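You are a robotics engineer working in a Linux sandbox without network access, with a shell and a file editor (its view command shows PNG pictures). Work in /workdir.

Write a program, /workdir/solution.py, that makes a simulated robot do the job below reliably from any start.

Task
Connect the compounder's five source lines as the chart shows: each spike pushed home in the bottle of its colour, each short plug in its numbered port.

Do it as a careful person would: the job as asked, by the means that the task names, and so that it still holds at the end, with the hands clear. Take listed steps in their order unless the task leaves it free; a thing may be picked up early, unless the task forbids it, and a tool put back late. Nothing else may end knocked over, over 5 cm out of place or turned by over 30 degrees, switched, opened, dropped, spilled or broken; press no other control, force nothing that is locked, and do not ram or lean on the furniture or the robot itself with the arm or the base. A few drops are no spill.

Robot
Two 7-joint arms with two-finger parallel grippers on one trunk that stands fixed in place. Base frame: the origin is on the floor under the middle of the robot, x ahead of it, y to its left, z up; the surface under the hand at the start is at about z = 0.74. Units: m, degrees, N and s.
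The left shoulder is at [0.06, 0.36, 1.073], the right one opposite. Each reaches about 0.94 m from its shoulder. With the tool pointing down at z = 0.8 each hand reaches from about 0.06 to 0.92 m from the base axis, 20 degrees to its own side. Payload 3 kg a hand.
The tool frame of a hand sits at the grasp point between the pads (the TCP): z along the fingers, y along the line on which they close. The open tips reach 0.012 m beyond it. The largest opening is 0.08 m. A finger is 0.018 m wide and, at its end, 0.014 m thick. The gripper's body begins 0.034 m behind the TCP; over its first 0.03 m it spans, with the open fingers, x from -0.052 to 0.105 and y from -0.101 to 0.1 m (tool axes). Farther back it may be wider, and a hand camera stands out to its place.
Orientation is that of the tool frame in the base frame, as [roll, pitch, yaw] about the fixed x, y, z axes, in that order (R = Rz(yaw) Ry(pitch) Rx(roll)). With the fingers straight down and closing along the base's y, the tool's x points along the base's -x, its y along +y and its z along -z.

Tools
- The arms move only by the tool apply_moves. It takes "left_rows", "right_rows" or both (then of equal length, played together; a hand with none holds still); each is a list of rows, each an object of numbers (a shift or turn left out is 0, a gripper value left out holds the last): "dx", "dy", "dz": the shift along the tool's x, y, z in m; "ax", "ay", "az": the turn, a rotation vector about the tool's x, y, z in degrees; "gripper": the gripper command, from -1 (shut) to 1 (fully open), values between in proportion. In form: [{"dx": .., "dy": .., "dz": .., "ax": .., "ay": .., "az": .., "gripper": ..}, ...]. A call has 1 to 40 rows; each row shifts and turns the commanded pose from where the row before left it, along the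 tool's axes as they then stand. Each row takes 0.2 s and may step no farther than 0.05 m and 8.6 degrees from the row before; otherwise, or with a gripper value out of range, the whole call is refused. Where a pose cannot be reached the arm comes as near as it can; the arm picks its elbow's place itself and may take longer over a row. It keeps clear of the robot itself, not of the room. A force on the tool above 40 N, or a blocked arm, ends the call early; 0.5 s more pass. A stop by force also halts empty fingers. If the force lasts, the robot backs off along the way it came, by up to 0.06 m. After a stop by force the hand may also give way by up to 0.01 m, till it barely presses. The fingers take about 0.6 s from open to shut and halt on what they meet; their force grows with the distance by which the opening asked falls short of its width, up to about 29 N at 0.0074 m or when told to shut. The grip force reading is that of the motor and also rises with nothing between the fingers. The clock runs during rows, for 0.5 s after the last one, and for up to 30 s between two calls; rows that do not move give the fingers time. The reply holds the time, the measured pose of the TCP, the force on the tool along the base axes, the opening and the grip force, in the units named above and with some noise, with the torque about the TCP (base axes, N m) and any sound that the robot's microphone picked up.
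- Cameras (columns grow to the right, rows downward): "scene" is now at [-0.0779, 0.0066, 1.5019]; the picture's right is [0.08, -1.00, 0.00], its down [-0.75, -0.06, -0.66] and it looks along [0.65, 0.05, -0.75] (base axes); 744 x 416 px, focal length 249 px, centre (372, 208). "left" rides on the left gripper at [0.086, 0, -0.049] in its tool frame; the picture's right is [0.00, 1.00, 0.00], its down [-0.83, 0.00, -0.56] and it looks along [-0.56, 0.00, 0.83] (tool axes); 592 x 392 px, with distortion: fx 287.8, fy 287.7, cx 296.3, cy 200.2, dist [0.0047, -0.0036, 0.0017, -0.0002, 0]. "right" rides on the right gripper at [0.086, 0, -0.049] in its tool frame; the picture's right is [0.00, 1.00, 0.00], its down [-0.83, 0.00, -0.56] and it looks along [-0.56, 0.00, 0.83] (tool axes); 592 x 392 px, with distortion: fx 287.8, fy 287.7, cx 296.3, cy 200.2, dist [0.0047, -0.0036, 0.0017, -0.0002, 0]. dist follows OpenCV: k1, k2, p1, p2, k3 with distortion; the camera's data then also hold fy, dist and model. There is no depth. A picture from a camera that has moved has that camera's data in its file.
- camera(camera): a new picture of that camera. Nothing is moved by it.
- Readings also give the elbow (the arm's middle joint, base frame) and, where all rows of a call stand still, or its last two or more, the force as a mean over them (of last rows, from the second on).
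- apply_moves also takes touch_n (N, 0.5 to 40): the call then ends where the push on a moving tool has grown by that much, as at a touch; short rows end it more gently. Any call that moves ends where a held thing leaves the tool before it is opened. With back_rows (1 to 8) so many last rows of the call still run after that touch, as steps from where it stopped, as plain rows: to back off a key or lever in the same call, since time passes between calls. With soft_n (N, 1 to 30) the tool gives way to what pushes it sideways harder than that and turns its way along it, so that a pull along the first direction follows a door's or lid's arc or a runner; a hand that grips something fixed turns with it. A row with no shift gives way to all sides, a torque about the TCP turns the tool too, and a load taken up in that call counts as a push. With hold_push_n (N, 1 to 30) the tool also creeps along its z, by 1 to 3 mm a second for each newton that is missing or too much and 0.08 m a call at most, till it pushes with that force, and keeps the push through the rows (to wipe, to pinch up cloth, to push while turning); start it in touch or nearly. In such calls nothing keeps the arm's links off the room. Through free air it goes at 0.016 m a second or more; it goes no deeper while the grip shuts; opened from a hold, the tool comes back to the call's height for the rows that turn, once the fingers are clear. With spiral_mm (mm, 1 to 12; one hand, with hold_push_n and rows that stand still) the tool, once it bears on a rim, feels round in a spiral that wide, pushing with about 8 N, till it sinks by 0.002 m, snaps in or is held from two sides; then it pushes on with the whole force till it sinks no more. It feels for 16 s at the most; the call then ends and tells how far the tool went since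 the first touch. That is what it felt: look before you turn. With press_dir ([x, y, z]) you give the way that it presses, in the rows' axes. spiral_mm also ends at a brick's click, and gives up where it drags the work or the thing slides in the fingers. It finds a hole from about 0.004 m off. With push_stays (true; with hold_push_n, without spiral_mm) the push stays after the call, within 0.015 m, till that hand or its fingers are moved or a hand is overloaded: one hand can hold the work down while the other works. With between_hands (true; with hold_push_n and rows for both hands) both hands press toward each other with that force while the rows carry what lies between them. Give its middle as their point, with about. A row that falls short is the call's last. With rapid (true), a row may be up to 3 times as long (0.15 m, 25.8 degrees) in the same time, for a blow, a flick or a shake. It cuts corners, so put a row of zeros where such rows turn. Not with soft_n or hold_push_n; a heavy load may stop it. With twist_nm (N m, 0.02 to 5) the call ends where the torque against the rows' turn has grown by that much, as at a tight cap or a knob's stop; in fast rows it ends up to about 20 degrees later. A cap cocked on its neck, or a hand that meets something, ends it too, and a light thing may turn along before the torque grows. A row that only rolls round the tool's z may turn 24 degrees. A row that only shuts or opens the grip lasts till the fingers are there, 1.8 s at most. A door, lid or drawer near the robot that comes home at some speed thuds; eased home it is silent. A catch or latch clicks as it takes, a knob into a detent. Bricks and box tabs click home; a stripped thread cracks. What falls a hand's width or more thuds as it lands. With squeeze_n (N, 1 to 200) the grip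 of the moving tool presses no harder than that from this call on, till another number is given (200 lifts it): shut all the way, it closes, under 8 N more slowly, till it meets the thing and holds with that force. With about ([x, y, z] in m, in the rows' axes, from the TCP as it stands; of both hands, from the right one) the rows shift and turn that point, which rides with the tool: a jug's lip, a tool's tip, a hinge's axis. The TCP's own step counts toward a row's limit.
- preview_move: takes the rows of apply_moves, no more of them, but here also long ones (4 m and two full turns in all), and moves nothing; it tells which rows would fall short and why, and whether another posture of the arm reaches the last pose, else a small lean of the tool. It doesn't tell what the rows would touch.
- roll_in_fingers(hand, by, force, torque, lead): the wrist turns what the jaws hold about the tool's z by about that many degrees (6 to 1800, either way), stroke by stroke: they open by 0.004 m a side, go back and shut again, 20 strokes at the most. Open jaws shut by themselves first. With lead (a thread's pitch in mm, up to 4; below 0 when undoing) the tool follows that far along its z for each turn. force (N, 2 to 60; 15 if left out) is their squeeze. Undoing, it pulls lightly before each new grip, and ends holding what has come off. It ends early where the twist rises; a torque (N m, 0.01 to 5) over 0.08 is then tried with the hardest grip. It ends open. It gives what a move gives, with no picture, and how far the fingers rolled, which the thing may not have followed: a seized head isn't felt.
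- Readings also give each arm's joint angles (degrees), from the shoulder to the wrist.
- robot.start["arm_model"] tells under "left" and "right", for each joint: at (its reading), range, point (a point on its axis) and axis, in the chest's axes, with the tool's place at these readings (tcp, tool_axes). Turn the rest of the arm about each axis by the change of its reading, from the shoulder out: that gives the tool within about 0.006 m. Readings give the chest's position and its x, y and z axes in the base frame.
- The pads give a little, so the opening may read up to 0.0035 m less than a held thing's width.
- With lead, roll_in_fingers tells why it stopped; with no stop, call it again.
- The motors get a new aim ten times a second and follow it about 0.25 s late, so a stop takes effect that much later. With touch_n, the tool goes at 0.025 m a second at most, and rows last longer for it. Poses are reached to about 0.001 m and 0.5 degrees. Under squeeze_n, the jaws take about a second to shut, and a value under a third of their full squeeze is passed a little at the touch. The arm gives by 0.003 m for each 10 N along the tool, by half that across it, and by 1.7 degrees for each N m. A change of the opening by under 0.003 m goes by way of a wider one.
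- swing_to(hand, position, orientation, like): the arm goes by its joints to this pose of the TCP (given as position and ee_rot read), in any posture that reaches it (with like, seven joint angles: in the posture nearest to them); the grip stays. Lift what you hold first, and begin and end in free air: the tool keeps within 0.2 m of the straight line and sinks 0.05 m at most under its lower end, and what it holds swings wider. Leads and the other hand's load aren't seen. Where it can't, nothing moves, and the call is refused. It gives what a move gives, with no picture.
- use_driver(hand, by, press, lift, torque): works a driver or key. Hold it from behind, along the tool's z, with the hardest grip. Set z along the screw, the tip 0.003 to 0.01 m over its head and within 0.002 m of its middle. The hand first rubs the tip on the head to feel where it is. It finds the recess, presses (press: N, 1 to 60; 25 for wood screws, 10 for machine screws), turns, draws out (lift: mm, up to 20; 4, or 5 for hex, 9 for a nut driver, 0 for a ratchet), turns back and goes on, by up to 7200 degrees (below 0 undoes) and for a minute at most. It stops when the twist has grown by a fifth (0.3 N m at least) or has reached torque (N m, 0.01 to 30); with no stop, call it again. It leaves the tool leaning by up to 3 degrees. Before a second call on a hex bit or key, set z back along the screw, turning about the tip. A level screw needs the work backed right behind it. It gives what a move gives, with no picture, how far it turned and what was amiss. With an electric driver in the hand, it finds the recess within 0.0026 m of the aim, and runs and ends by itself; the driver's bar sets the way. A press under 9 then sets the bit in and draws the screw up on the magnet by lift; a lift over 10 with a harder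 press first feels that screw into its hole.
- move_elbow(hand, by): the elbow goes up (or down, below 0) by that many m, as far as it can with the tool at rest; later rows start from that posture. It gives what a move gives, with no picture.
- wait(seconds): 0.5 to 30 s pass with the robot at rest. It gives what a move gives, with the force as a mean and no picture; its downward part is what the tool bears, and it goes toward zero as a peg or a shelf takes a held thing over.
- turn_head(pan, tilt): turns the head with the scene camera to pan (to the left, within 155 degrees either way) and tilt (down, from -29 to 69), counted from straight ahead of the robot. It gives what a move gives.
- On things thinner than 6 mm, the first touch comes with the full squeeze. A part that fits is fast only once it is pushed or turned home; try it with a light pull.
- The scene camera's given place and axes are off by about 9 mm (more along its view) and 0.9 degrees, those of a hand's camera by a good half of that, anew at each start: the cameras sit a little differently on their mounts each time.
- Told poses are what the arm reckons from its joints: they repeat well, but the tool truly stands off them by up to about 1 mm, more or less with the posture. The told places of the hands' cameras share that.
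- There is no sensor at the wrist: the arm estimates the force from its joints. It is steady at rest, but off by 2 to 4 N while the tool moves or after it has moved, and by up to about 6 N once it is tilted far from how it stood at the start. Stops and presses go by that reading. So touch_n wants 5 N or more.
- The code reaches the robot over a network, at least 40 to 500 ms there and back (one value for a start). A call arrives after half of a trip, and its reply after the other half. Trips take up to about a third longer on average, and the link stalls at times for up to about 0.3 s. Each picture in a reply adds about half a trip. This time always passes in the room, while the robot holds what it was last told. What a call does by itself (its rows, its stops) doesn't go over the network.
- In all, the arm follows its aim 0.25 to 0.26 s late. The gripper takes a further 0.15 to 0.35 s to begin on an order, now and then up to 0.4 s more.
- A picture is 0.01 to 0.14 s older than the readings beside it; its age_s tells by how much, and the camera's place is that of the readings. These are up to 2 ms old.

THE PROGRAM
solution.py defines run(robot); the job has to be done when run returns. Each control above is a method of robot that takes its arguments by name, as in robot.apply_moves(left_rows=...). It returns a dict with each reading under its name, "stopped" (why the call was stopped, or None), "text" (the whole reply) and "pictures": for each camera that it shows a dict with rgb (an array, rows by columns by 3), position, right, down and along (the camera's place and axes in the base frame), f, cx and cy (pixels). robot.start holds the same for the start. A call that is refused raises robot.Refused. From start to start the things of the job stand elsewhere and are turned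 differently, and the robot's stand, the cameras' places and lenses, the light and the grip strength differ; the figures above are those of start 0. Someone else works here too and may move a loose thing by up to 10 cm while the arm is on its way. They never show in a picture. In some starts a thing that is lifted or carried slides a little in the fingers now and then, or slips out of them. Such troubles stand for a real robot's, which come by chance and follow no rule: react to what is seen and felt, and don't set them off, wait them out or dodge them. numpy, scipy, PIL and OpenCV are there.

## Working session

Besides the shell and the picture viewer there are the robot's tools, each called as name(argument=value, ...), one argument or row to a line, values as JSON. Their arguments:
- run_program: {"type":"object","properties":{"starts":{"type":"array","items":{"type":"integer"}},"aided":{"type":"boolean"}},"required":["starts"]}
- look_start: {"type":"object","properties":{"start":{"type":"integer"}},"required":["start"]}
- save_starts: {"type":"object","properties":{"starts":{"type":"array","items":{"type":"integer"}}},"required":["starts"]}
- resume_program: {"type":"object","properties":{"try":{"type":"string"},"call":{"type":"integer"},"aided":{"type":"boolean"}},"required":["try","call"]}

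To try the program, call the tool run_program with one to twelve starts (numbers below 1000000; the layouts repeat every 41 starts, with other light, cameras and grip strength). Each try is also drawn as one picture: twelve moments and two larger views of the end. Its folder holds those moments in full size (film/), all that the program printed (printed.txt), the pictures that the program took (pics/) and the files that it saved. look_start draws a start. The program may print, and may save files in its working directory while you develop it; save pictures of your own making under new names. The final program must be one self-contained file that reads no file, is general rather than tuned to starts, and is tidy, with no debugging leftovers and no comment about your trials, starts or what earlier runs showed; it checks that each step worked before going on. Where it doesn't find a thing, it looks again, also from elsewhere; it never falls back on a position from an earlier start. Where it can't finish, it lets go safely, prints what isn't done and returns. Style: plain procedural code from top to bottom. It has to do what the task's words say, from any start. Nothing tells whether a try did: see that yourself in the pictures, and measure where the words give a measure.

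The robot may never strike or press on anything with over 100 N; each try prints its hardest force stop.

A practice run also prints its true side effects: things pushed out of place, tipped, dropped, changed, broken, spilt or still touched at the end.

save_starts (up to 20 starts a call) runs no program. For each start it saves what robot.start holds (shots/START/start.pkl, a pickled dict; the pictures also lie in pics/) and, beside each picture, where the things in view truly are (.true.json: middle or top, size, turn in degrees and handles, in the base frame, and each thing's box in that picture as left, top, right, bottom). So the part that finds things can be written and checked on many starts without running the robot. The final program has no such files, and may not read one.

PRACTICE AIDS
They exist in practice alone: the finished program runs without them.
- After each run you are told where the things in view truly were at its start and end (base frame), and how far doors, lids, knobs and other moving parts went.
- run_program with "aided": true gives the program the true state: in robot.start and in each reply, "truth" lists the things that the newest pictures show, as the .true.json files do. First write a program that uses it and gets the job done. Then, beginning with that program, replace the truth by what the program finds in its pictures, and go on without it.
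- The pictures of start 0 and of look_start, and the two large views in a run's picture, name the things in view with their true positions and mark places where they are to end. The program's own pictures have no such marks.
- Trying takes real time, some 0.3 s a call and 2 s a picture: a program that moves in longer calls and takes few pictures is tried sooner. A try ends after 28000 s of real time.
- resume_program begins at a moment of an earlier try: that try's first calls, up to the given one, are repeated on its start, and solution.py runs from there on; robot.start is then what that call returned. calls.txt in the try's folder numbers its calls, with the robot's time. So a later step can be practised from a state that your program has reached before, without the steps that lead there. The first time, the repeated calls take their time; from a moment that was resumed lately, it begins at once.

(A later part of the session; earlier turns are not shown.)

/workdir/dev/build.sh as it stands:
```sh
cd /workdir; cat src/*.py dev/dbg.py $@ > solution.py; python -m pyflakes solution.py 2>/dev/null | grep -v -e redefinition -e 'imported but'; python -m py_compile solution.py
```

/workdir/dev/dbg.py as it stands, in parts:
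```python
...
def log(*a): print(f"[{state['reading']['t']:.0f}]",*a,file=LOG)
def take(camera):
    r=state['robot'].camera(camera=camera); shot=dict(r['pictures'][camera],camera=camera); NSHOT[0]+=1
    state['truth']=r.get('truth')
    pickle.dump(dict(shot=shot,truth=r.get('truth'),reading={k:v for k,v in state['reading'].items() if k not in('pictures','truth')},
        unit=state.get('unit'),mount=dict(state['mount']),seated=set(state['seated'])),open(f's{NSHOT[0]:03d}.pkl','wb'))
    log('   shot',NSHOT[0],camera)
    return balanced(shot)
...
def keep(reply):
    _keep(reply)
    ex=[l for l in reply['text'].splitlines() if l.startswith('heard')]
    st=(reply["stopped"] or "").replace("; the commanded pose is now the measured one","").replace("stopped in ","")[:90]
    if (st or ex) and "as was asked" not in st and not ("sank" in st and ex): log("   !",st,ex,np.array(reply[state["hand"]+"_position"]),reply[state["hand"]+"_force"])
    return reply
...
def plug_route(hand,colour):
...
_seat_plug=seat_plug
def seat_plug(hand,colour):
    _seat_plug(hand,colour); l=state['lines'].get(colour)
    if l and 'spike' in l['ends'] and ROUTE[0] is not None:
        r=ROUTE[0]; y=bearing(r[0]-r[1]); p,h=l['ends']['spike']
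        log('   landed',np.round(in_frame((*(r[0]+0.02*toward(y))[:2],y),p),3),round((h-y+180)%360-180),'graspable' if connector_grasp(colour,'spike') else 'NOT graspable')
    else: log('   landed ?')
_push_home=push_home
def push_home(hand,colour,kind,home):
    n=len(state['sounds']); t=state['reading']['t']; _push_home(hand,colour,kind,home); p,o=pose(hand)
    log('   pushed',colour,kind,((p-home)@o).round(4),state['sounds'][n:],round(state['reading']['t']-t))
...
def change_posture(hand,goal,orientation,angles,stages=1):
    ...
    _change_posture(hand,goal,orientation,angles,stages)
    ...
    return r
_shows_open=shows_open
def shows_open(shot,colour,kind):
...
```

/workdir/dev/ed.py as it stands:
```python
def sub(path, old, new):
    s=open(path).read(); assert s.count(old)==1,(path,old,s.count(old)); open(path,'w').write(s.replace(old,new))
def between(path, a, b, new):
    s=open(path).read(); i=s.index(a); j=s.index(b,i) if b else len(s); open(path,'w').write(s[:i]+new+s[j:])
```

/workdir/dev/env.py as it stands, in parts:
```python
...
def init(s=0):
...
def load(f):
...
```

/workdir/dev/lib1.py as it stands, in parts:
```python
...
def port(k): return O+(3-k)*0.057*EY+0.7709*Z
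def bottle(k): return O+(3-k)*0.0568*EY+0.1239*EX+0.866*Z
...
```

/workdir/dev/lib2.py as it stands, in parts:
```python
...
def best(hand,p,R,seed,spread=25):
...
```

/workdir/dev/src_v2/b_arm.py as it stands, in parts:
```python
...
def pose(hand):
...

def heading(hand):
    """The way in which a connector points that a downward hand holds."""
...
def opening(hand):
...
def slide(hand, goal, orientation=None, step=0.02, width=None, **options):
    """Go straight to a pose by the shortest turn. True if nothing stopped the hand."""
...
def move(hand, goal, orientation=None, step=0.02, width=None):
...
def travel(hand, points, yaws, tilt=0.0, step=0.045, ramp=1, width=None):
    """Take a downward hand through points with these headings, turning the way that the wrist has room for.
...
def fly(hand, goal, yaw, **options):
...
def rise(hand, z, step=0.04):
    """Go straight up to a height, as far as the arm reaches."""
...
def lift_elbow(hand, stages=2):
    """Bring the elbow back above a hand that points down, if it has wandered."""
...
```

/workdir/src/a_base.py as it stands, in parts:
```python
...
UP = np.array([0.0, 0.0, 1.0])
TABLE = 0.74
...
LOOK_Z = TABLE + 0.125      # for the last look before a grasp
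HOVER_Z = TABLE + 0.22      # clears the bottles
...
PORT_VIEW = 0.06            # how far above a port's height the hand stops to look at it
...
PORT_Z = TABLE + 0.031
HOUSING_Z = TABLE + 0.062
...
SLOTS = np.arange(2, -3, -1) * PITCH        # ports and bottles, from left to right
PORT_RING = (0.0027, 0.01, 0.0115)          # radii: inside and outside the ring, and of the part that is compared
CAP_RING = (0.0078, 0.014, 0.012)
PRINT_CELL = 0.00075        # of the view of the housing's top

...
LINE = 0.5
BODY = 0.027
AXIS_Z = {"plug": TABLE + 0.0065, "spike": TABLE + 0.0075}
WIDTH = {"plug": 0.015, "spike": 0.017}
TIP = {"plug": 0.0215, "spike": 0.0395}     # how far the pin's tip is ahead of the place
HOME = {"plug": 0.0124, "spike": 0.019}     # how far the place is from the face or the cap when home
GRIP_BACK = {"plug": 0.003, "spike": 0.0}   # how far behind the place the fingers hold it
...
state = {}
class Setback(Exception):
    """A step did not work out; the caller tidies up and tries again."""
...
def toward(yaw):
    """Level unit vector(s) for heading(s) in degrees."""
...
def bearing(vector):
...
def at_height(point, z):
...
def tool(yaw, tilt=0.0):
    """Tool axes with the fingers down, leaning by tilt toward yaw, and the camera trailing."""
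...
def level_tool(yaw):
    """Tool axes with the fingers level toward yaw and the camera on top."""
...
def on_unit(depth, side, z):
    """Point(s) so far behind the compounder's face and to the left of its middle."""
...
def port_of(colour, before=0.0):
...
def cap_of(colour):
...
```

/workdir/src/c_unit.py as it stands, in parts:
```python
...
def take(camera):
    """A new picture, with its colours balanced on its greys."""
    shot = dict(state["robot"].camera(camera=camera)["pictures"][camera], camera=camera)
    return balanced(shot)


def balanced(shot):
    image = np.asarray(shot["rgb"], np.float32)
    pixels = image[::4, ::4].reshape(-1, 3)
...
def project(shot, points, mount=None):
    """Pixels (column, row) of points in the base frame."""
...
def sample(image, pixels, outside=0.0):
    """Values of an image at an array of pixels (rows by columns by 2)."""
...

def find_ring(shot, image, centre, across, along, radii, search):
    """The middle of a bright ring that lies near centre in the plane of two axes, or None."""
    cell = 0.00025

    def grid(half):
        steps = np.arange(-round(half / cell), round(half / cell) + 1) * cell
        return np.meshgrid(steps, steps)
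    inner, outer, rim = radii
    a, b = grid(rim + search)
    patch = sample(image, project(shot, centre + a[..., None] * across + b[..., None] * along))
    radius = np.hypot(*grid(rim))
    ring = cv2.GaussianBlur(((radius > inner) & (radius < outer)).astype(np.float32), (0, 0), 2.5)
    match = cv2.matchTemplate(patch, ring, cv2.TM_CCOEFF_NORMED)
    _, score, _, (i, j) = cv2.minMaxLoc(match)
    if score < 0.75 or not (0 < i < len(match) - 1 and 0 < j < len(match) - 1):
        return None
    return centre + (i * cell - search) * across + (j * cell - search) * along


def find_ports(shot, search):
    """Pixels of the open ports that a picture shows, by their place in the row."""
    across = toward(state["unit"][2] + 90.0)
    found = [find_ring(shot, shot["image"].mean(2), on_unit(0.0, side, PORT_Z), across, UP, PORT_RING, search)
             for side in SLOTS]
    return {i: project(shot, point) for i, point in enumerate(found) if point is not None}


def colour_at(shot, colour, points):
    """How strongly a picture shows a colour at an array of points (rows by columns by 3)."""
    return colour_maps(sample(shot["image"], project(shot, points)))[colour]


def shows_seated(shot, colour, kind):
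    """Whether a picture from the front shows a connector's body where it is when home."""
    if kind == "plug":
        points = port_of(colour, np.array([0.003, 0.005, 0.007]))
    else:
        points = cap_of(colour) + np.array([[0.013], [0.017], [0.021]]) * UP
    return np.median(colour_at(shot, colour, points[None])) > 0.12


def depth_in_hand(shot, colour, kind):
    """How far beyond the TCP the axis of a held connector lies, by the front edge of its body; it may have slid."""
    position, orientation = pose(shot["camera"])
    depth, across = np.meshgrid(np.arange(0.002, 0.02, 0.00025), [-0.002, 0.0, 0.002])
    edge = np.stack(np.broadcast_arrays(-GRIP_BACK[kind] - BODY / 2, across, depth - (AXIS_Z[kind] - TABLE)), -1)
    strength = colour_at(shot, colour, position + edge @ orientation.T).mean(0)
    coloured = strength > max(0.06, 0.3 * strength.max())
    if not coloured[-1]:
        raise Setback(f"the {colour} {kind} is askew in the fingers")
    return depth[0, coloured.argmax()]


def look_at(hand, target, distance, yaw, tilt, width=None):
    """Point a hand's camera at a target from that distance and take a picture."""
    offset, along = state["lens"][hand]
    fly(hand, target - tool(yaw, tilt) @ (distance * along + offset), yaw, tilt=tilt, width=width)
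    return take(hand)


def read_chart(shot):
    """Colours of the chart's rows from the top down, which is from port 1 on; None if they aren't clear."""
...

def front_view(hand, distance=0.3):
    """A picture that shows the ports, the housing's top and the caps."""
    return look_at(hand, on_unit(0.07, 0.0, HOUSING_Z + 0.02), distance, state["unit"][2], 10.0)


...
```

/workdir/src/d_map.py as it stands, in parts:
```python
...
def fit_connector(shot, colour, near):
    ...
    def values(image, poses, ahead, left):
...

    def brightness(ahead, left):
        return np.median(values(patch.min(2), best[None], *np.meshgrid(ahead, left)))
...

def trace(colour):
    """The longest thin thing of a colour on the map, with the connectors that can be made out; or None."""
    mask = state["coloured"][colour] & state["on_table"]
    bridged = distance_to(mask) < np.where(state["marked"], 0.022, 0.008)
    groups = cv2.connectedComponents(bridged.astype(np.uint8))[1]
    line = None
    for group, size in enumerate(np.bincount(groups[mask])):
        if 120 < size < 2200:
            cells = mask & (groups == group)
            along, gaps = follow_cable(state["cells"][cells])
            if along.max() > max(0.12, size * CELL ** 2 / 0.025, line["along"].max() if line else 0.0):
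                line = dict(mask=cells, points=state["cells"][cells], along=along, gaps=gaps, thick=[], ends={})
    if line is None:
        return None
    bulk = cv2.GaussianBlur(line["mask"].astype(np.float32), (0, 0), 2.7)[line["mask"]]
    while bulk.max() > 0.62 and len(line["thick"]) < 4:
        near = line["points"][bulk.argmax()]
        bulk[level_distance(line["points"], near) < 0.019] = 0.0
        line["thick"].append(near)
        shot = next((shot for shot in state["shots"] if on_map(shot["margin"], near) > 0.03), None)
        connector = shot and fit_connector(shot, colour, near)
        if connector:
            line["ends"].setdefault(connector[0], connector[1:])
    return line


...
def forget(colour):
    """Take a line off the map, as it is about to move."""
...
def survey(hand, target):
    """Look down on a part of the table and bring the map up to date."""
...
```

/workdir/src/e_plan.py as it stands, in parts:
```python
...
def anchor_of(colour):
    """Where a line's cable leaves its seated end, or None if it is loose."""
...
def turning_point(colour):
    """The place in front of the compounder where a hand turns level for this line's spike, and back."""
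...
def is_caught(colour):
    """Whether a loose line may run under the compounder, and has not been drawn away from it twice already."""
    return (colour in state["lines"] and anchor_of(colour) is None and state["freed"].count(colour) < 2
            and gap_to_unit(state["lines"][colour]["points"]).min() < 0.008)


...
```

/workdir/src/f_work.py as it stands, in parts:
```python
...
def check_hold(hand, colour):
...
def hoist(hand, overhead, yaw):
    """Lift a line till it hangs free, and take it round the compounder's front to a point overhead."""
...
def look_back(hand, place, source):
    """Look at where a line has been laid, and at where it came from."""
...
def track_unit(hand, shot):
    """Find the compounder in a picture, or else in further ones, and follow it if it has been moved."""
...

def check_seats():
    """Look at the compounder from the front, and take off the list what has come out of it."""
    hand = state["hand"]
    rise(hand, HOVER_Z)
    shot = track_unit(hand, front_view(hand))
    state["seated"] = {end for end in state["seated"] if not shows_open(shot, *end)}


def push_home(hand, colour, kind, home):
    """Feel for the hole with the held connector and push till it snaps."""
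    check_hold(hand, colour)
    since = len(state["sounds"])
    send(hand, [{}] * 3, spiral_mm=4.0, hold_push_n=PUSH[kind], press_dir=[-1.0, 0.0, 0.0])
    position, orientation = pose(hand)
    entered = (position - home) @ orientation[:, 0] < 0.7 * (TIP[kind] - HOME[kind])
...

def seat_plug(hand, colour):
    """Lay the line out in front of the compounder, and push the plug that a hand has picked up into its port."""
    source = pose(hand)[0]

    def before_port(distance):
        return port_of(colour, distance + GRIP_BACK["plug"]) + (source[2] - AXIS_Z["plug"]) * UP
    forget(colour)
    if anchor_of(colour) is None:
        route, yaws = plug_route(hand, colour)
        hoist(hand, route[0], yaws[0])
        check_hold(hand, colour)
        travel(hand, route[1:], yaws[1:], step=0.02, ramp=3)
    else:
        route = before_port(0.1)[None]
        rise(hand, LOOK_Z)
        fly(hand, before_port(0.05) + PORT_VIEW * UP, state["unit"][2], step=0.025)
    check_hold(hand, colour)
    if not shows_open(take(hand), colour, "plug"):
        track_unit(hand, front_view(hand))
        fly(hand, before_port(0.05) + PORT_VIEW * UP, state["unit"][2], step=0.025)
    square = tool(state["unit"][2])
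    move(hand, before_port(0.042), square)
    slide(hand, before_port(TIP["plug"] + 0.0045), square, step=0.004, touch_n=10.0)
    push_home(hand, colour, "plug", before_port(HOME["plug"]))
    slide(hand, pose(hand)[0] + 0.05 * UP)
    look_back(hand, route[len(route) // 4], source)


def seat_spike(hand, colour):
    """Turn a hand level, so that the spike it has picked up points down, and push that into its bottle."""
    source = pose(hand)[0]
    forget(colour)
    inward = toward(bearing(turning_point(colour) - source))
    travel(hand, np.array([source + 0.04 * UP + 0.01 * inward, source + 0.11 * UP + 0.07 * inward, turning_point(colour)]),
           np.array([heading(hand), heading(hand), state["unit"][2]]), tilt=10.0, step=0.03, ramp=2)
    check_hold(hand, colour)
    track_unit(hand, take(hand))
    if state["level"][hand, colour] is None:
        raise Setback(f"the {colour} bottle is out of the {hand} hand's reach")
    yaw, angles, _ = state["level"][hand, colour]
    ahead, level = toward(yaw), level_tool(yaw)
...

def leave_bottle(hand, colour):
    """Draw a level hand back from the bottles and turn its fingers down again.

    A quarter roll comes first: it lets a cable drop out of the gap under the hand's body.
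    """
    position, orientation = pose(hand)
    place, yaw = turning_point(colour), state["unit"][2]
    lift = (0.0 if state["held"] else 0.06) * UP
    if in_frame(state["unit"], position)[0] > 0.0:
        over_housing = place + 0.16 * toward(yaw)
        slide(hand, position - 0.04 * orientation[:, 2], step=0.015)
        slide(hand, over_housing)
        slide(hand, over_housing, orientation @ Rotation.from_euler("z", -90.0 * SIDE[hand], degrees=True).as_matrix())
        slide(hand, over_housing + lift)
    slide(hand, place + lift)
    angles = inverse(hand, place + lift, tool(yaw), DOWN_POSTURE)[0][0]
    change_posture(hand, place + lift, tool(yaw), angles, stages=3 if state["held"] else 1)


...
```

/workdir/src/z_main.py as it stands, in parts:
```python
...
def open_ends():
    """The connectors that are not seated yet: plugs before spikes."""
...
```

View /workdir/v/a.png

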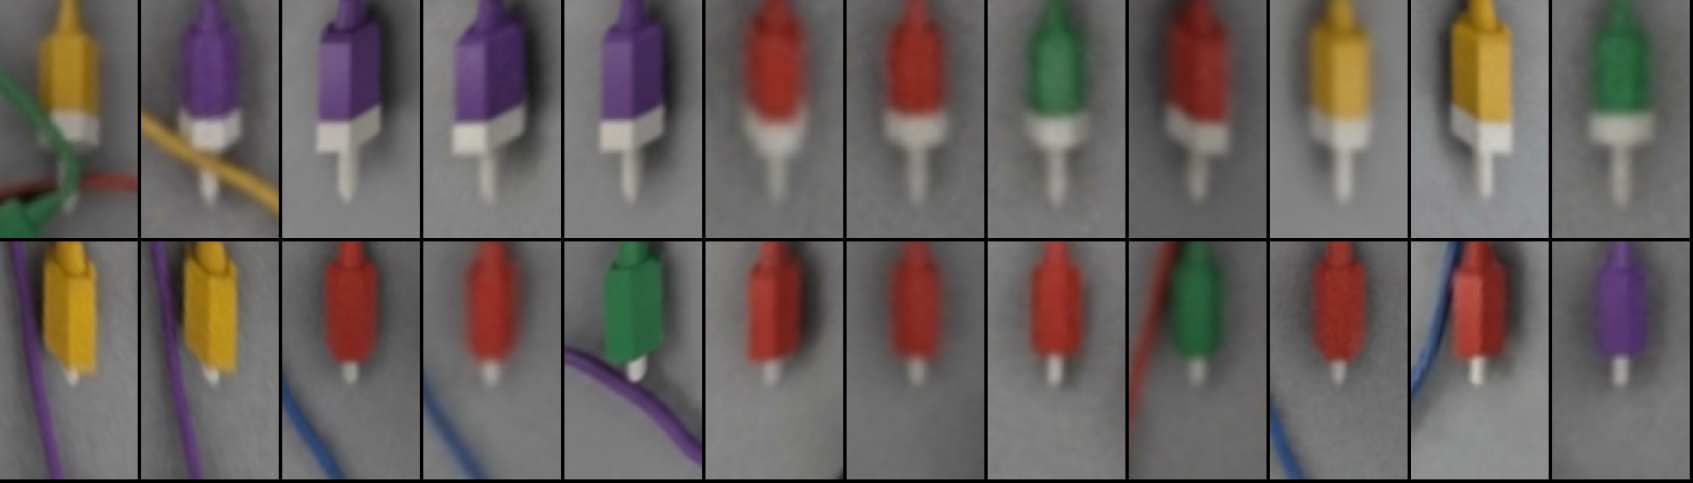

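```bash
cd /workdir; python - <<'E'
exec(open('/workdir/dev/ed.py').read())
A,B,C,D,E_,F,Z=['src/'+n+'.py' for n in ('a_base','b_arm','c_unit','d_map','e_plan','f_work','z_main')]
between(D,'''    def brightness(ahead, left):''','''def trace(''','''    def brightness(aheads, lefts):
        return values(patch.min(2), best[None], *np.meshgrid(aheads, lefts)).reshape(len(lefts), -1)
    flange = np.median(brightness([0.0165, 0.018, 0.0195], np.linspace(-0.007, 0.007, 29)), 0)
    pin = brightness(np.linspace(0.026, 0.034, 5), np.linspace(-0.004, 0.004, 17)).max(0)
    table = brightness([0.02, 0.025, 0.03, 0.035], [-0.013, 0.013])
    white = (np.median(flange) + np.median(pin)) / 2 / np.median(table)
    return "spike" if white > 1.11 else "plug", origin + [best[0], best[1], 0.0], best[2]


''')
sub(A,'''CAP_RING = (0.0078, 0.014, 0.012)
''','')
sub(A,'''PORT_RING = (0.0027, 0.01, 0.0115)          # radii: inside and outside the ring, and of the part that is compared
''','')
sub(A,'''BODY = 0.027
''','''BODY = 0.027
CHAMFER = 0.0015            # of the body's edges
''')
between(C,'def find_ring(','def colour_at(','''def find_ports(shot, search):
    """Pixels of the ports whose bright rings show within search of their places, by their number in the row."""
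    cell, rim = 0.00025, 0.0115

    def grid(half):
        steps = np.arange(-round(half / cell), round(half / cell) + 1) * cell
        return np.meshgrid(steps, steps)
    radius = np.hypot(*grid(rim))
    ring = cv2.GaussianBlur(((radius > 0.0027) & (radius < 0.01)).astype(np.float32), (0, 0), 2.5)
    across, up = grid(rim + search)
    found = {}
    for number, side in enumerate(SLOTS):
        patch = sample(shot["image"].mean(2), project(shot, on_unit(0.0, side + across, PORT_Z + up)))
        match = cv2.matchTemplate(patch, ring, cv2.TM_CCOEFF_NORMED)
        _, score, _, (i, j) = cv2.minMaxLoc(match)
        if score > 0.75 and 0 < min(i, j) and max(i, j) < len(match) - 1:
            found[number] = project(shot, on_unit(0.0, side + i * cell - search, PORT_Z + j * cell - search))
    return found


''')
between(C,'def shows_seated(','def look_at(','''def shows_seated(shot, colour, kind):
    """Whether a picture from the front shows a connector's body where it is when home."""
    if kind == "plug":
        axis = port_of(colour, np.array([0.003, 0.005, 0.007]))
    else:
        axis = cap_of(colour) + np.array([[0.013], [0.017], [0.021]]) * UP
    across = np.array([[-0.005], [0.0], [0.005]]) * toward(state["unit"][2] + 90.0)
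    return colour_at(shot, colour, axis[:, None] + across).mean() > 0.12


def shows_face(shot):
    """Whether a picture shows the compounder's face where it is thought to be, by a port or a seated plug."""
    plugs = [end for end in state["seated"] if end[1] == "plug"]
    return bool(find_ports(shot, 0.004)) or any(shows_seated(shot, *end) for end in plugs)


def depth_in_hand(shot, colour, kind):
    """How far beyond the TCP a held connector's axis lies, by the front edge of its body; it may have slid."""
    position, orientation = pose(shot["camera"])
    depth, across = np.meshgrid(np.arange(0.002, 0.02, 0.00025), [-0.002, 0.0, 0.002])
    edge = np.broadcast_arrays(CHAMFER - GRIP_BACK[kind] - BODY / 2, across, CHAMFER + depth + TABLE - AXIS_Z[kind])
    strength = colour_at(shot, colour, position + np.stack(edge, -1) @ orientation.T).mean(0)
    coloured = strength > max(0.06, 0.3 * strength.max())
    if not coloured.any():
        raise Setback(f"the {colour} {kind} does not show in the fingers")
    return depth[0, coloured.argmax()]


''')
sub(C,'''    shot = dict(state["robot"].camera(camera=camera)["pictures"][camera], camera=camera)
    return balanced(shot)


def balanced(shot):
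''','''    shot = dict(keep(state["robot"].camera(camera=camera))["pictures"][camera], camera=camera)
    return balanced(shot)


def balanced(shot):
''')
sub(C,'''def front_view(hand, distance=0.3):
    """A picture that shows the ports, the housing's top and the caps."""
    return look_at(hand, on_unit(0.07, 0.0, HOUSING_Z + 0.02), distance, state["unit"][2], 10.0)''',
'''def front_view(hand, distance=0.3, turn=0.0):
    """A picture that shows the ports, the housing's top and the caps."""
    return look_at(hand, on_unit(0.07, 0.0, HOUSING_Z + 0.02), distance, state["unit"][2] + turn, 10.0)''')
between(F,'def check_seats(','def push_home(','''def check_seats():
    """Look at the compounder from the front, and take off the list what has come out of it."""
    hand = state["hand"]
    rise(hand, HOVER_Z)
    shot = track_unit(hand, front_view(hand))
    missing = {end for end in state["seated"] if not shows_seated(shot, *end)}
    for turn in (20.0, -20.0):      # a cable may hide a connector from one side
        if missing:
            shot = front_view(hand, turn=turn)
            missing = {end for end in missing if not shows_seated(shot, *end)}
    state["seated"] -= missing


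''')
between(F,'def seat_plug(','def leave_bottle(','''def seat_plug(hand, colour):
    """Lay the line out in front of the compounder, and push the plug that a hand has picked up into its port."""
    source = pose(hand)[0]
    forget(colour)
    if anchor_of(colour) is None:
        route, yaws = plug_route(hand, colour)
        hoist(hand, route[0], yaws[0])
        check_hold(hand, colour)
        travel(hand, route[1:], yaws[1:], step=0.02, ramp=3)
    else:
        route = port_of(colour, 0.1)[None]
        rise(hand, LOOK_Z)
        fly(hand, port_of(colour, 0.05) + PORT_VIEW * UP, state["unit"][2], step=0.025)
    check_hold(hand, colour)
    shot = take(hand)
    depth = max(depth_in_hand(shot, colour, "plug"), source[2] - AXIS_Z["plug"])
    if not shows_face(shot):
        track_unit(hand, front_view(hand))
        fly(hand, port_of(colour, 0.05) + PORT_VIEW * UP, state["unit"][2], step=0.025)
    clear, near, home = port_of(colour, GRIP_BACK["plug"] + np.array([0.042, TIP["plug"] + 0.0045, HOME["plug"]]))
    move(hand, clear + depth * UP, tool(state["unit"][2]))
    slide(hand, near + depth * UP, tool(state["unit"][2]), step=0.004, touch_n=10.0)
    push_home(hand, colour, "plug", home + depth * UP)
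    slide(hand, pose(hand)[0] + 0.05 * UP)
    look_back(hand, route[len(route) // 4], source)


def seat_spike(hand, colour):
    """Turn a hand level, so that the spike it has picked up points down, and push that into its bottle."""
    source = pose(hand)[0]
    forget(colour)
    inward = toward(bearing(turning_point(colour) - source))
    route = np.array([source + 0.04 * UP + 0.01 * inward, source + 0.11 * UP + 0.07 * inward, turning_point(colour)])
    travel(hand, route, np.array([heading(hand), heading(hand), state["unit"][2]]), tilt=10.0, step=0.03, ramp=2)
    check_hold(hand, colour)
    track_unit(hand, take(hand))
    if state["level"][hand, colour] is None:
        raise Setback(f"the {colour} bottle is out of the {hand} hand's reach")
    yaw, angles, _ = state["level"][hand, colour]
    ahead, level = toward(yaw), level_tool(yaw)
    lift_elbow(hand, stages=3)
    change_posture(hand, turning_point(colour), level, angles, stages=3)
    move(hand, cap_of(colour) - 0.12 * ahead + 0.08 * UP, level)
    check_hold(hand, colour)
    cap = cap_of(colour) - max(depth_in_hand(take(hand), colour, "spike"), source[2] - AXIS_Z["spike"]) * ahead
    move(hand, cap + 0.06 * UP, level)
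    slide(hand, cap + (TIP["spike"] + 0.003) * UP, level, step=0.004, touch_n=10.0)
    push_home(hand, colour, "spike", cap + HOME["spike"] * UP)
    leave_bottle(hand, colour)
    if open_ends():
        survey(hand, at_height((source + port_of(colour, 0.2)) / 2, TABLE))


''')
sub(E_,'''has not been drawn away from it twice already."""''','''drawing it away has not been tried too often."""''')
sub(E_,'state["freed"].count(colour) < 2','state["freed"].count(colour) < 3')
sub('dev/dbg.py','''r=state['robot'].camera(camera=camera); shot''','''r=keep(state['robot'].camera(camera=camera)); shot''')
s=open('dev/dbg.py').read(); s=s[:s.index('_shows_open=shows_open')]
s+='''_shows_face=shows_face
def shows_face(shot):
    r=_shows_face(shot)
    if not r: log('   FACE NOT SEEN')
    return r
_shows_seated=shows_seated
def shows_seated(shot,colour,kind):
    r=_shows_seated(shot,colour,kind)
    if not r and pose(shot['camera'])[0][2]>0.9: log('   NOT SEEN seated',colour,kind)
    return r
_depth_in_hand=depth_in_hand
def depth_in_hand(shot,colour,kind):
    r=_depth_in_hand(shot,colour,kind); p,o=pose(shot['camera'])
    log('   depth %.1f'%(r*1e3),[(o.T@(np.array(t['centre'])-p)*1e3).round(1) for t in state['truth'] or [] if t['name']==f'{colour} line {kind}'],opening(shot['camera']))
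    return r
'''
open('dev/dbg.py','w').write(s)
E
sh dev/build.sh; python dev/t6.py;  python - <<'E'
exec(open('/workdir/dev/env.py').read())
init(0); ims=[]
for r,ns in (('021_start1',(23,30,38,49,57,61)),('021_start17',(25,33,41,46,53,67,72)),('021_start3',(17,25)),('021_start16',(40,))):
    for n in ns:
        d=load(f'runs/{r}/s{n:03d}.pkl'); s=d['shot']; h=s['camera']
        p,o=pose(h); t=[t for t in d['truth'] if ('plug' in t['name'] or 'spike' in t['name']) and np.linalg.norm(np.array(t['centre'])-p)<0.03][0]
        c,_,k=t['name'].split(); v=o.T@(np.array(t['centre'])-p)*1e3
        print(round(depth_in_hand(s,c,k)*1e3-v[2],1),list(find_ports(s,0.004)),len(d['seated']),end=' | ')
d=pickle.load(open('runs/021_start1/s003.pkl','rb')); print(d['reading'].keys())
E
```

```text
1043 1515 152 []
-0.7 [1, 2] 0 | -0.7 [1, 3, 4] 1 | -0.2 [1, 4] 2 | -1.5 [1, 4] 1 | 0.9 [1, 4] 1 | -0.5 [] 2 | 0.0 [1, 2] 0 | 0.3 [2, 3] 1 | 0.8 [2, 3] 1 | -1.1 [3, 4] 2 | -0.7 [3] 3 | -0.0 [] 4 | -0.1 [] 5 | -0.2 [1, 2] 0 | 0.2 [2, 3] 1 | -0.7 [] 3 | dict_keys(['stopped', 'text', 't', 'left_position', 'left_ee_rot', 'left_force', 'left_ft_torque', 'left_opening', 'left_grasp_force', 'left_joint angles', 'left_elbow', 'right_position', 'right_ee_rot', 'right_force', 'right_ft_torque', 'right_opening', 'right_grasp_force', 'right_joint angles', 'right_elbow', "left joints allow a turn about the tool's z of", 'chest position', 'chest axes', 'head pan, tilt'])
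```

run_program(
  starts=[1,17,16,3],
  aided=true,
)

```text
start 1: the program crashed; ended at 8 s after 3 calls; force stops 0; side effects: none; picture: runs/025_start1/film.png
truly, at the start (base frame, m): red source line middle [0.511, -0.294, 0.743]; red line spike middle [0.642, -0.31, 0.747], turned -107.0 degrees; red line plug middle [0.627, -0.351, 0.746], turned -107.0 degrees; yellow source line middle [0.668, 0.277, 0.743]; yellow line spike middle [0.796, 0.305, 0.747], turned -88.0 degrees; yellow line plug middle [0.795, 0.261, 0.746], turned -88.0 degrees; blue source line middle [0.697, -0.281, 0.743]; blue line spike middle [0.814, -0.335, 0.747], turned -125.0 degrees; blue line plug middle [0.79, -0.371, 0.746], turned -125.0 degrees; green source line middle [0.624, -0.199, 0.744]; green line spike middle [0.755, -0.22, 0.747], turned -109.0 degrees; green line plug middle [0.735, -0.26, 0.747], turned -108.0 degrees; purple source line middle [0.523, 0.17, 0.743]; purple line spike middle [0.652, 0.196, 0.747], turned -89.0 degrees; purple line plug middle [0.65, 0.152, 0.746], turned -89.0 degrees; potassium bottle middle [0.722, 0.088, 0.814], turned -92.0 degrees
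truly, at the end (base frame, m): red source line middle [0.511, -0.294, 0.743]; red line spike middle [0.642, -0.31, 0.747], turned -107.0 degrees; red line plug middle [0.627, -0.351, 0.746], turned -107.0 degrees; yellow source line middle [0.668, 0.277, 0.743]; yellow line spike middle [0.796, 0.305, 0.747], turned -88.0 degrees; yellow line plug middle [0.795, 0.261, 0.746], turned -88.0 degrees; blue source line middle [0.697, -0.281, 0.743]; blue line spike middle [0.814, -0.335, 0.747], turned -125.0 degrees; green source line middle [0.624, -0.199, 0.744]; green line spike middle [0.755, -0.22, 0.747], turned -109.0 degrees; green line plug middle [0.735, -0.26, 0.747], turned -108.0 degrees; purple source line middle [0.523, 0.17, 0.743]; purple line spike middle [0.652, 0.196, 0.747], turned -89.0 degrees; purple line plug middle [0.65, 0.152, 0.746], turned -89.0 degrees; pump rotor middle [0.455, -0.742, 0.759], turned -70.0 degrees; pump roller middle [0.365, -0.75, 0.75], turned 90.0 degrees
Traceback (most recent call last):
  File "solution.py", line 1526, in run
    if any(attempt(get_bearings) for _ in range(3)):
       ~~~^^^^^^^^^^^^^^^^^^^^^^^^^^^^^^^^^^^^^^^^^
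  File "solution.py", line 1526, in <genexpr>
    if any(attempt(get_bearings) for _ in range(3)):
           ~~~~~~~^^^^^^^^^^^^^^
  File "solution.py", line 1603, in attempt
    ok=_attempt(step,*a)
  File "solution.py", line 1500, in attempt
    step(*arguments)
    ~~~~^^^^^^^^^^^^
  File "solution.py", line 1444, in get_bearings
    state["chart"] = find_unit_and_chart()
                     ~~~~~~~~~~~~~~~~~~~^^
  File "solution.py", line 545, in find_unit_and_chart
    for shot in views():
                ~~~~~^^
  File "solution.py", line 538, in views
    yield take("scene")
          ~~~~^^^^^^^^^
  File "solution.py", line 1546, in take
    log('   shot',NSHOT[0],camera)
    ~~~^^^^^^^^^^^^^^^^^^^^^^^^^^^
  File "solution.py", line 1540, in log
    def log(*a): print(f"[{state['reading']['t']:.0f}]",*a,file=LOG)
                           ~~~~~~~~~~~~~~~~^^^^^
KeyError: 't'

start 17: the program crashed; ended at 10 s after 5 calls; force stops 0; side effects: none; picture: runs/025_start17/film.png
truly, at the start (base frame, m): red source line middle [0.525, -0.377, 0.743]; red line spike middle [0.665, -0.364, 0.747], turned -91.0 degrees; red line plug middle [0.641, -0.403, 0.746], turned -86.0 degrees; yellow source line middle [0.539, 0.146, 0.743]; yellow line spike middle [0.661, 0.195, 0.747], turned -78.0 degrees; yellow line plug middle [0.668, 0.151, 0.746], turned -78.0 degrees; blue source line middle [0.513, -0.43, 0.744]; blue line spike middle [0.628, -0.475, 0.747], turned -123.0 degrees; blue line plug middle [0.624, -0.505, 0.746], turned -119.0 degrees; green source line middle [0.657, -0.262, 0.743]; green line spike middle [0.787, -0.282, 0.747], turned -109.0 degrees; green line plug middle [0.771, -0.323, 0.746], turned -109.0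 degrees; purple source line middle [0.648, 0.105, 0.743]; purple line spike middle [0.758, 0.176, 0.747], turned -67.0 degrees; purple line plug middle [0.773, 0.135, 0.746], turned -67.0 degrees; nutrition compounder middle [0.696, -0.071, 0.771], turned -104.0 degrees
truly, at the end (base frame, m): red source line middle [0.525, -0.377, 0.743]; red line spike middle [0.665, -0.364, 0.747], turned -91.0 degrees; red line plug middle [0.641, -0.403, 0.746], turned -86.0 degrees; yellow source line middle [0.539, 0.146, 0.743]; yellow line spike middle [0.661, 0.195, 0.747], turned -78.0 degrees; yellow line plug middle [0.668, 0.151, 0.746], turned -78.0 degrees; blue source line middle [0.513, -0.43, 0.744]; blue line spike middle [0.628, -0.475, 0.747], turned -123.0 degrees; blue line plug middle [0.624, -0.505, 0.746], turned -119.0 degrees; green source line middle [0.657, -0.262, 0.743]; green line spike middle [0.787, -0.282, 0.747], turned -109.0 degrees; green line plug middle [0.771, -0.323, 0.746], turned -109.0 degrees; purple source line middle [0.648, 0.105, 0.743]; purple line spike middle [0.758, 0.176, 0.747], turned -67.0 degrees; purple line plug middle [0.773, 0.135, 0.746], turned -67.0 degrees; pump rotor middle [0.455, -0.792, 0.759], turned -70.0 degrees
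Traceback (most recent call last):
  File "solution.py", line 1526, in run
    if any(attempt(get_bearings) for _ in range(3)):
       ~~~^^^^^^^^^^^^^^^^^^^^^^^^^^^^^^^^^^^^^^^^^
  File "solution.py", line 1526, in <genexpr>
    if any(attempt(get_bearings) for _ in range(3)):
           ~~~~~~~^^^^^^^^^^^^^^
  File "solution.py", line 1603, in attempt
    ok=_attempt(step,*a)
  File "solution.py", line 1500, in attempt
    step(*arguments)
    ~~~~^^^^^^^^^^^^
  File "solution.py", line 1444, in get_bearings
    state["chart"] = find_unit_and_chart()
                     ~~~~~~~~~~~~~~~~~~~^^
  File "solution.py", line 545, in find_unit_and_chart
    for shot in views():
                ~~~~~^^
  File "solution.py", line 538, in views
    yield take("scene")
          ~~~~^^^^^^^^^
  File "solution.py", line 1546, in take
    log('   shot',NSHOT[0],camera)
    ~~~^^^^^^^^^^^^^^^^^^^^^^^^^^^
  File "solution.py", line 1540, in log
    def log(*a): print(f"[{state['reading']['t']:.0f}]",*a,file=LOG)
                           ~~~~~~~~~~~~~~~~^^^^^
KeyError: 't'

start 16: the program crashed; ended at 8 s after 4 calls; force stops 0; side effects: none; picture: runs/025_start16/film.png
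truly, at the start (base frame, m): red source line middle [0.751, -0.179, 0.743]; red line spike middle [0.881, -0.159, 0.747], turned -91.0 degrees; red line plug middle [0.878, -0.203, 0.746], turned -91.0 degrees; yellow source line middle [0.596, 0.447, 0.743]; yellow line spike middle [0.727, 0.447, 0.747], turned -100.0 degrees; yellow line plug middle [0.717, 0.404, 0.746], turned -100.0 degrees; blue source line middle [0.643, -0.252, 0.743]; blue line spike middle [0.774, -0.239, 0.747], turned -94.0 degrees; blue line plug middle [0.768, -0.283, 0.746], turned -94.0 degrees; green source line middle [0.732, -0.05, 0.743]; green line spike middle [0.863, -0.078, 0.747], turned -125.0 degrees; green line plug middle [0.836, -0.112, 0.746], turned -125.0 degrees; purple source line middle [0.609, 0.376, 0.743]; purple line spike middle [0.739, 0.358, 0.747], turned -108.0 degrees; purple line plug middle [0.723, 0.317, 0.746], turned -108.0 degrees; potassium bottle middle [0.783, 0.243, 0.814], turned -94.0 degrees
truly, at the end (base frame, m): red source line middle [0.751, -0.179, 0.743]; red line spike middle [0.881, -0.159, 0.747], turned -91.0 degrees; red line plug middle [0.878, -0.203, 0.746], turned -91.0 degrees; yellow source line middle [0.596, 0.447, 0.743]; yellow line spike middle [0.727, 0.447, 0.747], turned -100.0 degrees; yellow line plug middle [0.717, 0.404, 0.746], turned -100.0 degrees; blue source line middle [0.643, -0.252, 0.743]; blue line spike middle [0.774, -0.239, 0.747], turned -94.0 degrees; green source line middle [0.732, -0.05, 0.743]; green line spike middle [0.863, -0.078, 0.747], turned -125.0 degrees; green line plug middle [0.836, -0.112, 0.746], turned -125.0 degrees; purple source line middle [0.609, 0.376, 0.743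]; purple line spike middle [0.739, 0.358, 0.747], turned -108.0 degrees; purple line plug middle [0.723, 0.317, 0.746], turned -108.0 degrees; pump drive middle [0.465, -0.74, 0.811], turned -90.0 degrees; rotor guard middle [0.338, -0.745, 0.745], turned -93.0 degrees
Traceback (most recent call last):
  File "solution.py", line 1526, in run
    if any(attempt(get_bearings) for _ in range(3)):
       ~~~^^^^^^^^^^^^^^^^^^^^^^^^^^^^^^^^^^^^^^^^^
  File "solution.py", line 1526, in <genexpr>
    if any(attempt(get_bearings) for _ in range(3)):
           ~~~~~~~^^^^^^^^^^^^^^
  File "solution.py", line 1603, in attempt
    ok=_attempt(step,*a)
  File "solution.py", line 1500, in attempt
    step(*arguments)
    ~~~~^^^^^^^^^^^^
  File "solution.py", line 1444, in get_bearings
    state["chart"] = find_unit_and_chart()
                     ~~~~~~~~~~~~~~~~~~~^^
  File "solution.py", line 545, in find_unit_and_chart
    for shot in views():
                ~~~~~^^
  File "solution.py", line 538, in views
    yield take("scene")
          ~~~~^^^^^^^^^
  File "solution.py", line 1546, in take
    log('   shot',NSHOT[0],camera)
    ~~~^^^^^^^^^^^^^^^^^^^^^^^^^^^
  File "solution.py", line 1540, in log
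    def log(*a): print(f"[{state['reading']['t']:.0f}]",*a,file=LOG)
                           ~~~~~~~~~~~~~~~~^^^^^
KeyError: 't'

start 3: the program crashed; ended at 7 s after 3 calls; force stops 0; side effects: none; picture: runs/025_start3/film.png
truly, at the start (base frame, m): red source line middle [0.774, -0.314, 0.745]; red line spike middle [0.898, -0.269, 0.747], turned -82.0 degrees; red line plug middle [0.902, -0.313, 0.746], turned -82.0 degrees; yellow source line middle [0.62, 0.343, 0.743]; yellow line spike middle [0.748, 0.312, 0.747], turned -113.0 degrees; yellow line plug middle [0.728, 0.273, 0.746], turned -113.0 degrees; blue source line middle [0.763, -0.455, 0.743]; blue line spike middle [0.871, -0.38, 0.747], turned -65.0 degrees; blue line plug middle [0.887, -0.421, 0.746], turned -65.0 degrees; green source line middle [0.69, -0.306, 0.743]; green line spike middle [0.796, -0.228, 0.747], turned -64.0 degrees; green line plug middle [0.813, -0.269, 0.746], turned -64.0 degrees; purple source line middle [0.641, 0.177, 0.743]; purple line spike middle [0.763, 0.225, 0.747], turned -78.0 degrees; purple line plug middle [0.77, 0.182, 0.746], turned -78.0 degrees; potassium bottle middle [0.764, 0.093, 0.814], turned -94.0 degrees
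truly, at the end (base frame, m): red source line middle [0.774, -0.314, 0.745]; red line spike middle [0.898, -0.269, 0.747], turned -82.0 degrees; red line plug middle [0.902, -0.313, 0.746], turned -82.0 degrees; yellow source line middle [0.62, 0.343, 0.743]; yellow line spike middle [0.748, 0.312, 0.747], turned -113.0 degrees; yellow line plug middle [0.728, 0.273, 0.746], turned -113.0 degrees; blue source line middle [0.763, -0.455, 0.743]; blue line spike middle [0.871, -0.38, 0.747], turned -65.0 degrees; blue line plug middle [0.887, -0.421, 0.746], turned -65.0 degrees; green source line middle [0.69, -0.306, 0.743]; green line spike middle [0.796, -0.228, 0.747], turned -64.0 degrees; purple source line middle [0.641, 0.177, 0.743]; purple line spike middle [0.763, 0.225, 0.747], turned -78.0 degrees; purple line plug middle [0.77, 0.182, 0.746], turned -78.0 degrees; pump roller middle [0.415, -0.75, 0.75], turned 90.0 degrees; pump roller middle [0.415, -0.688, 0.75], turned 90.0 degrees
Traceback (most recent call last):
  File "solution.py", line 1526, in run
    if any(attempt(get_bearings) for _ in range(3)):
       ~~~^^^^^^^^^^^^^^^^^^^^^^^^^^^^^^^^^^^^^^^^^
  File "solution.py", line 1526, in <genexpr>
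    if any(attempt(get_bearings) for _ in range(3)):
           ~~~~~~~^^^^^^^^^^^^^^
  File "solution.py", line 1603, in attempt
    ok=_attempt(step,*a)
  File "solution.py", line 1500, in attempt
    step(*arguments)
    ~~~~^^^^^^^^^^^^
  File "solution.py", line 1444, in get_bearings
    state["chart"] = find_unit_and_chart()
                     ~~~~~~~~~~~~~~~~~~~^^
  File "solution.py", line 545, in find_unit_and_chart
    for shot in views():
                ~~~~~^^
  File "solution.py", line 538, in views
    yield take("scene")
          ~~~~^^^^^^^^^
  File "solution.py", line 1546, in take
    log('   shot',NSHOT[0],camera)
    ~~~^^^^^^^^^^^^^^^^^^^^^^^^^^^
  File "solution.py", line 1540, in log
    def log(*a): print(f"[{state['reading']['t']:.0f}]",*a,file=LOG)
                           ~~~~~~~~~~~~~~~~^^^^^
KeyError: 't'
```

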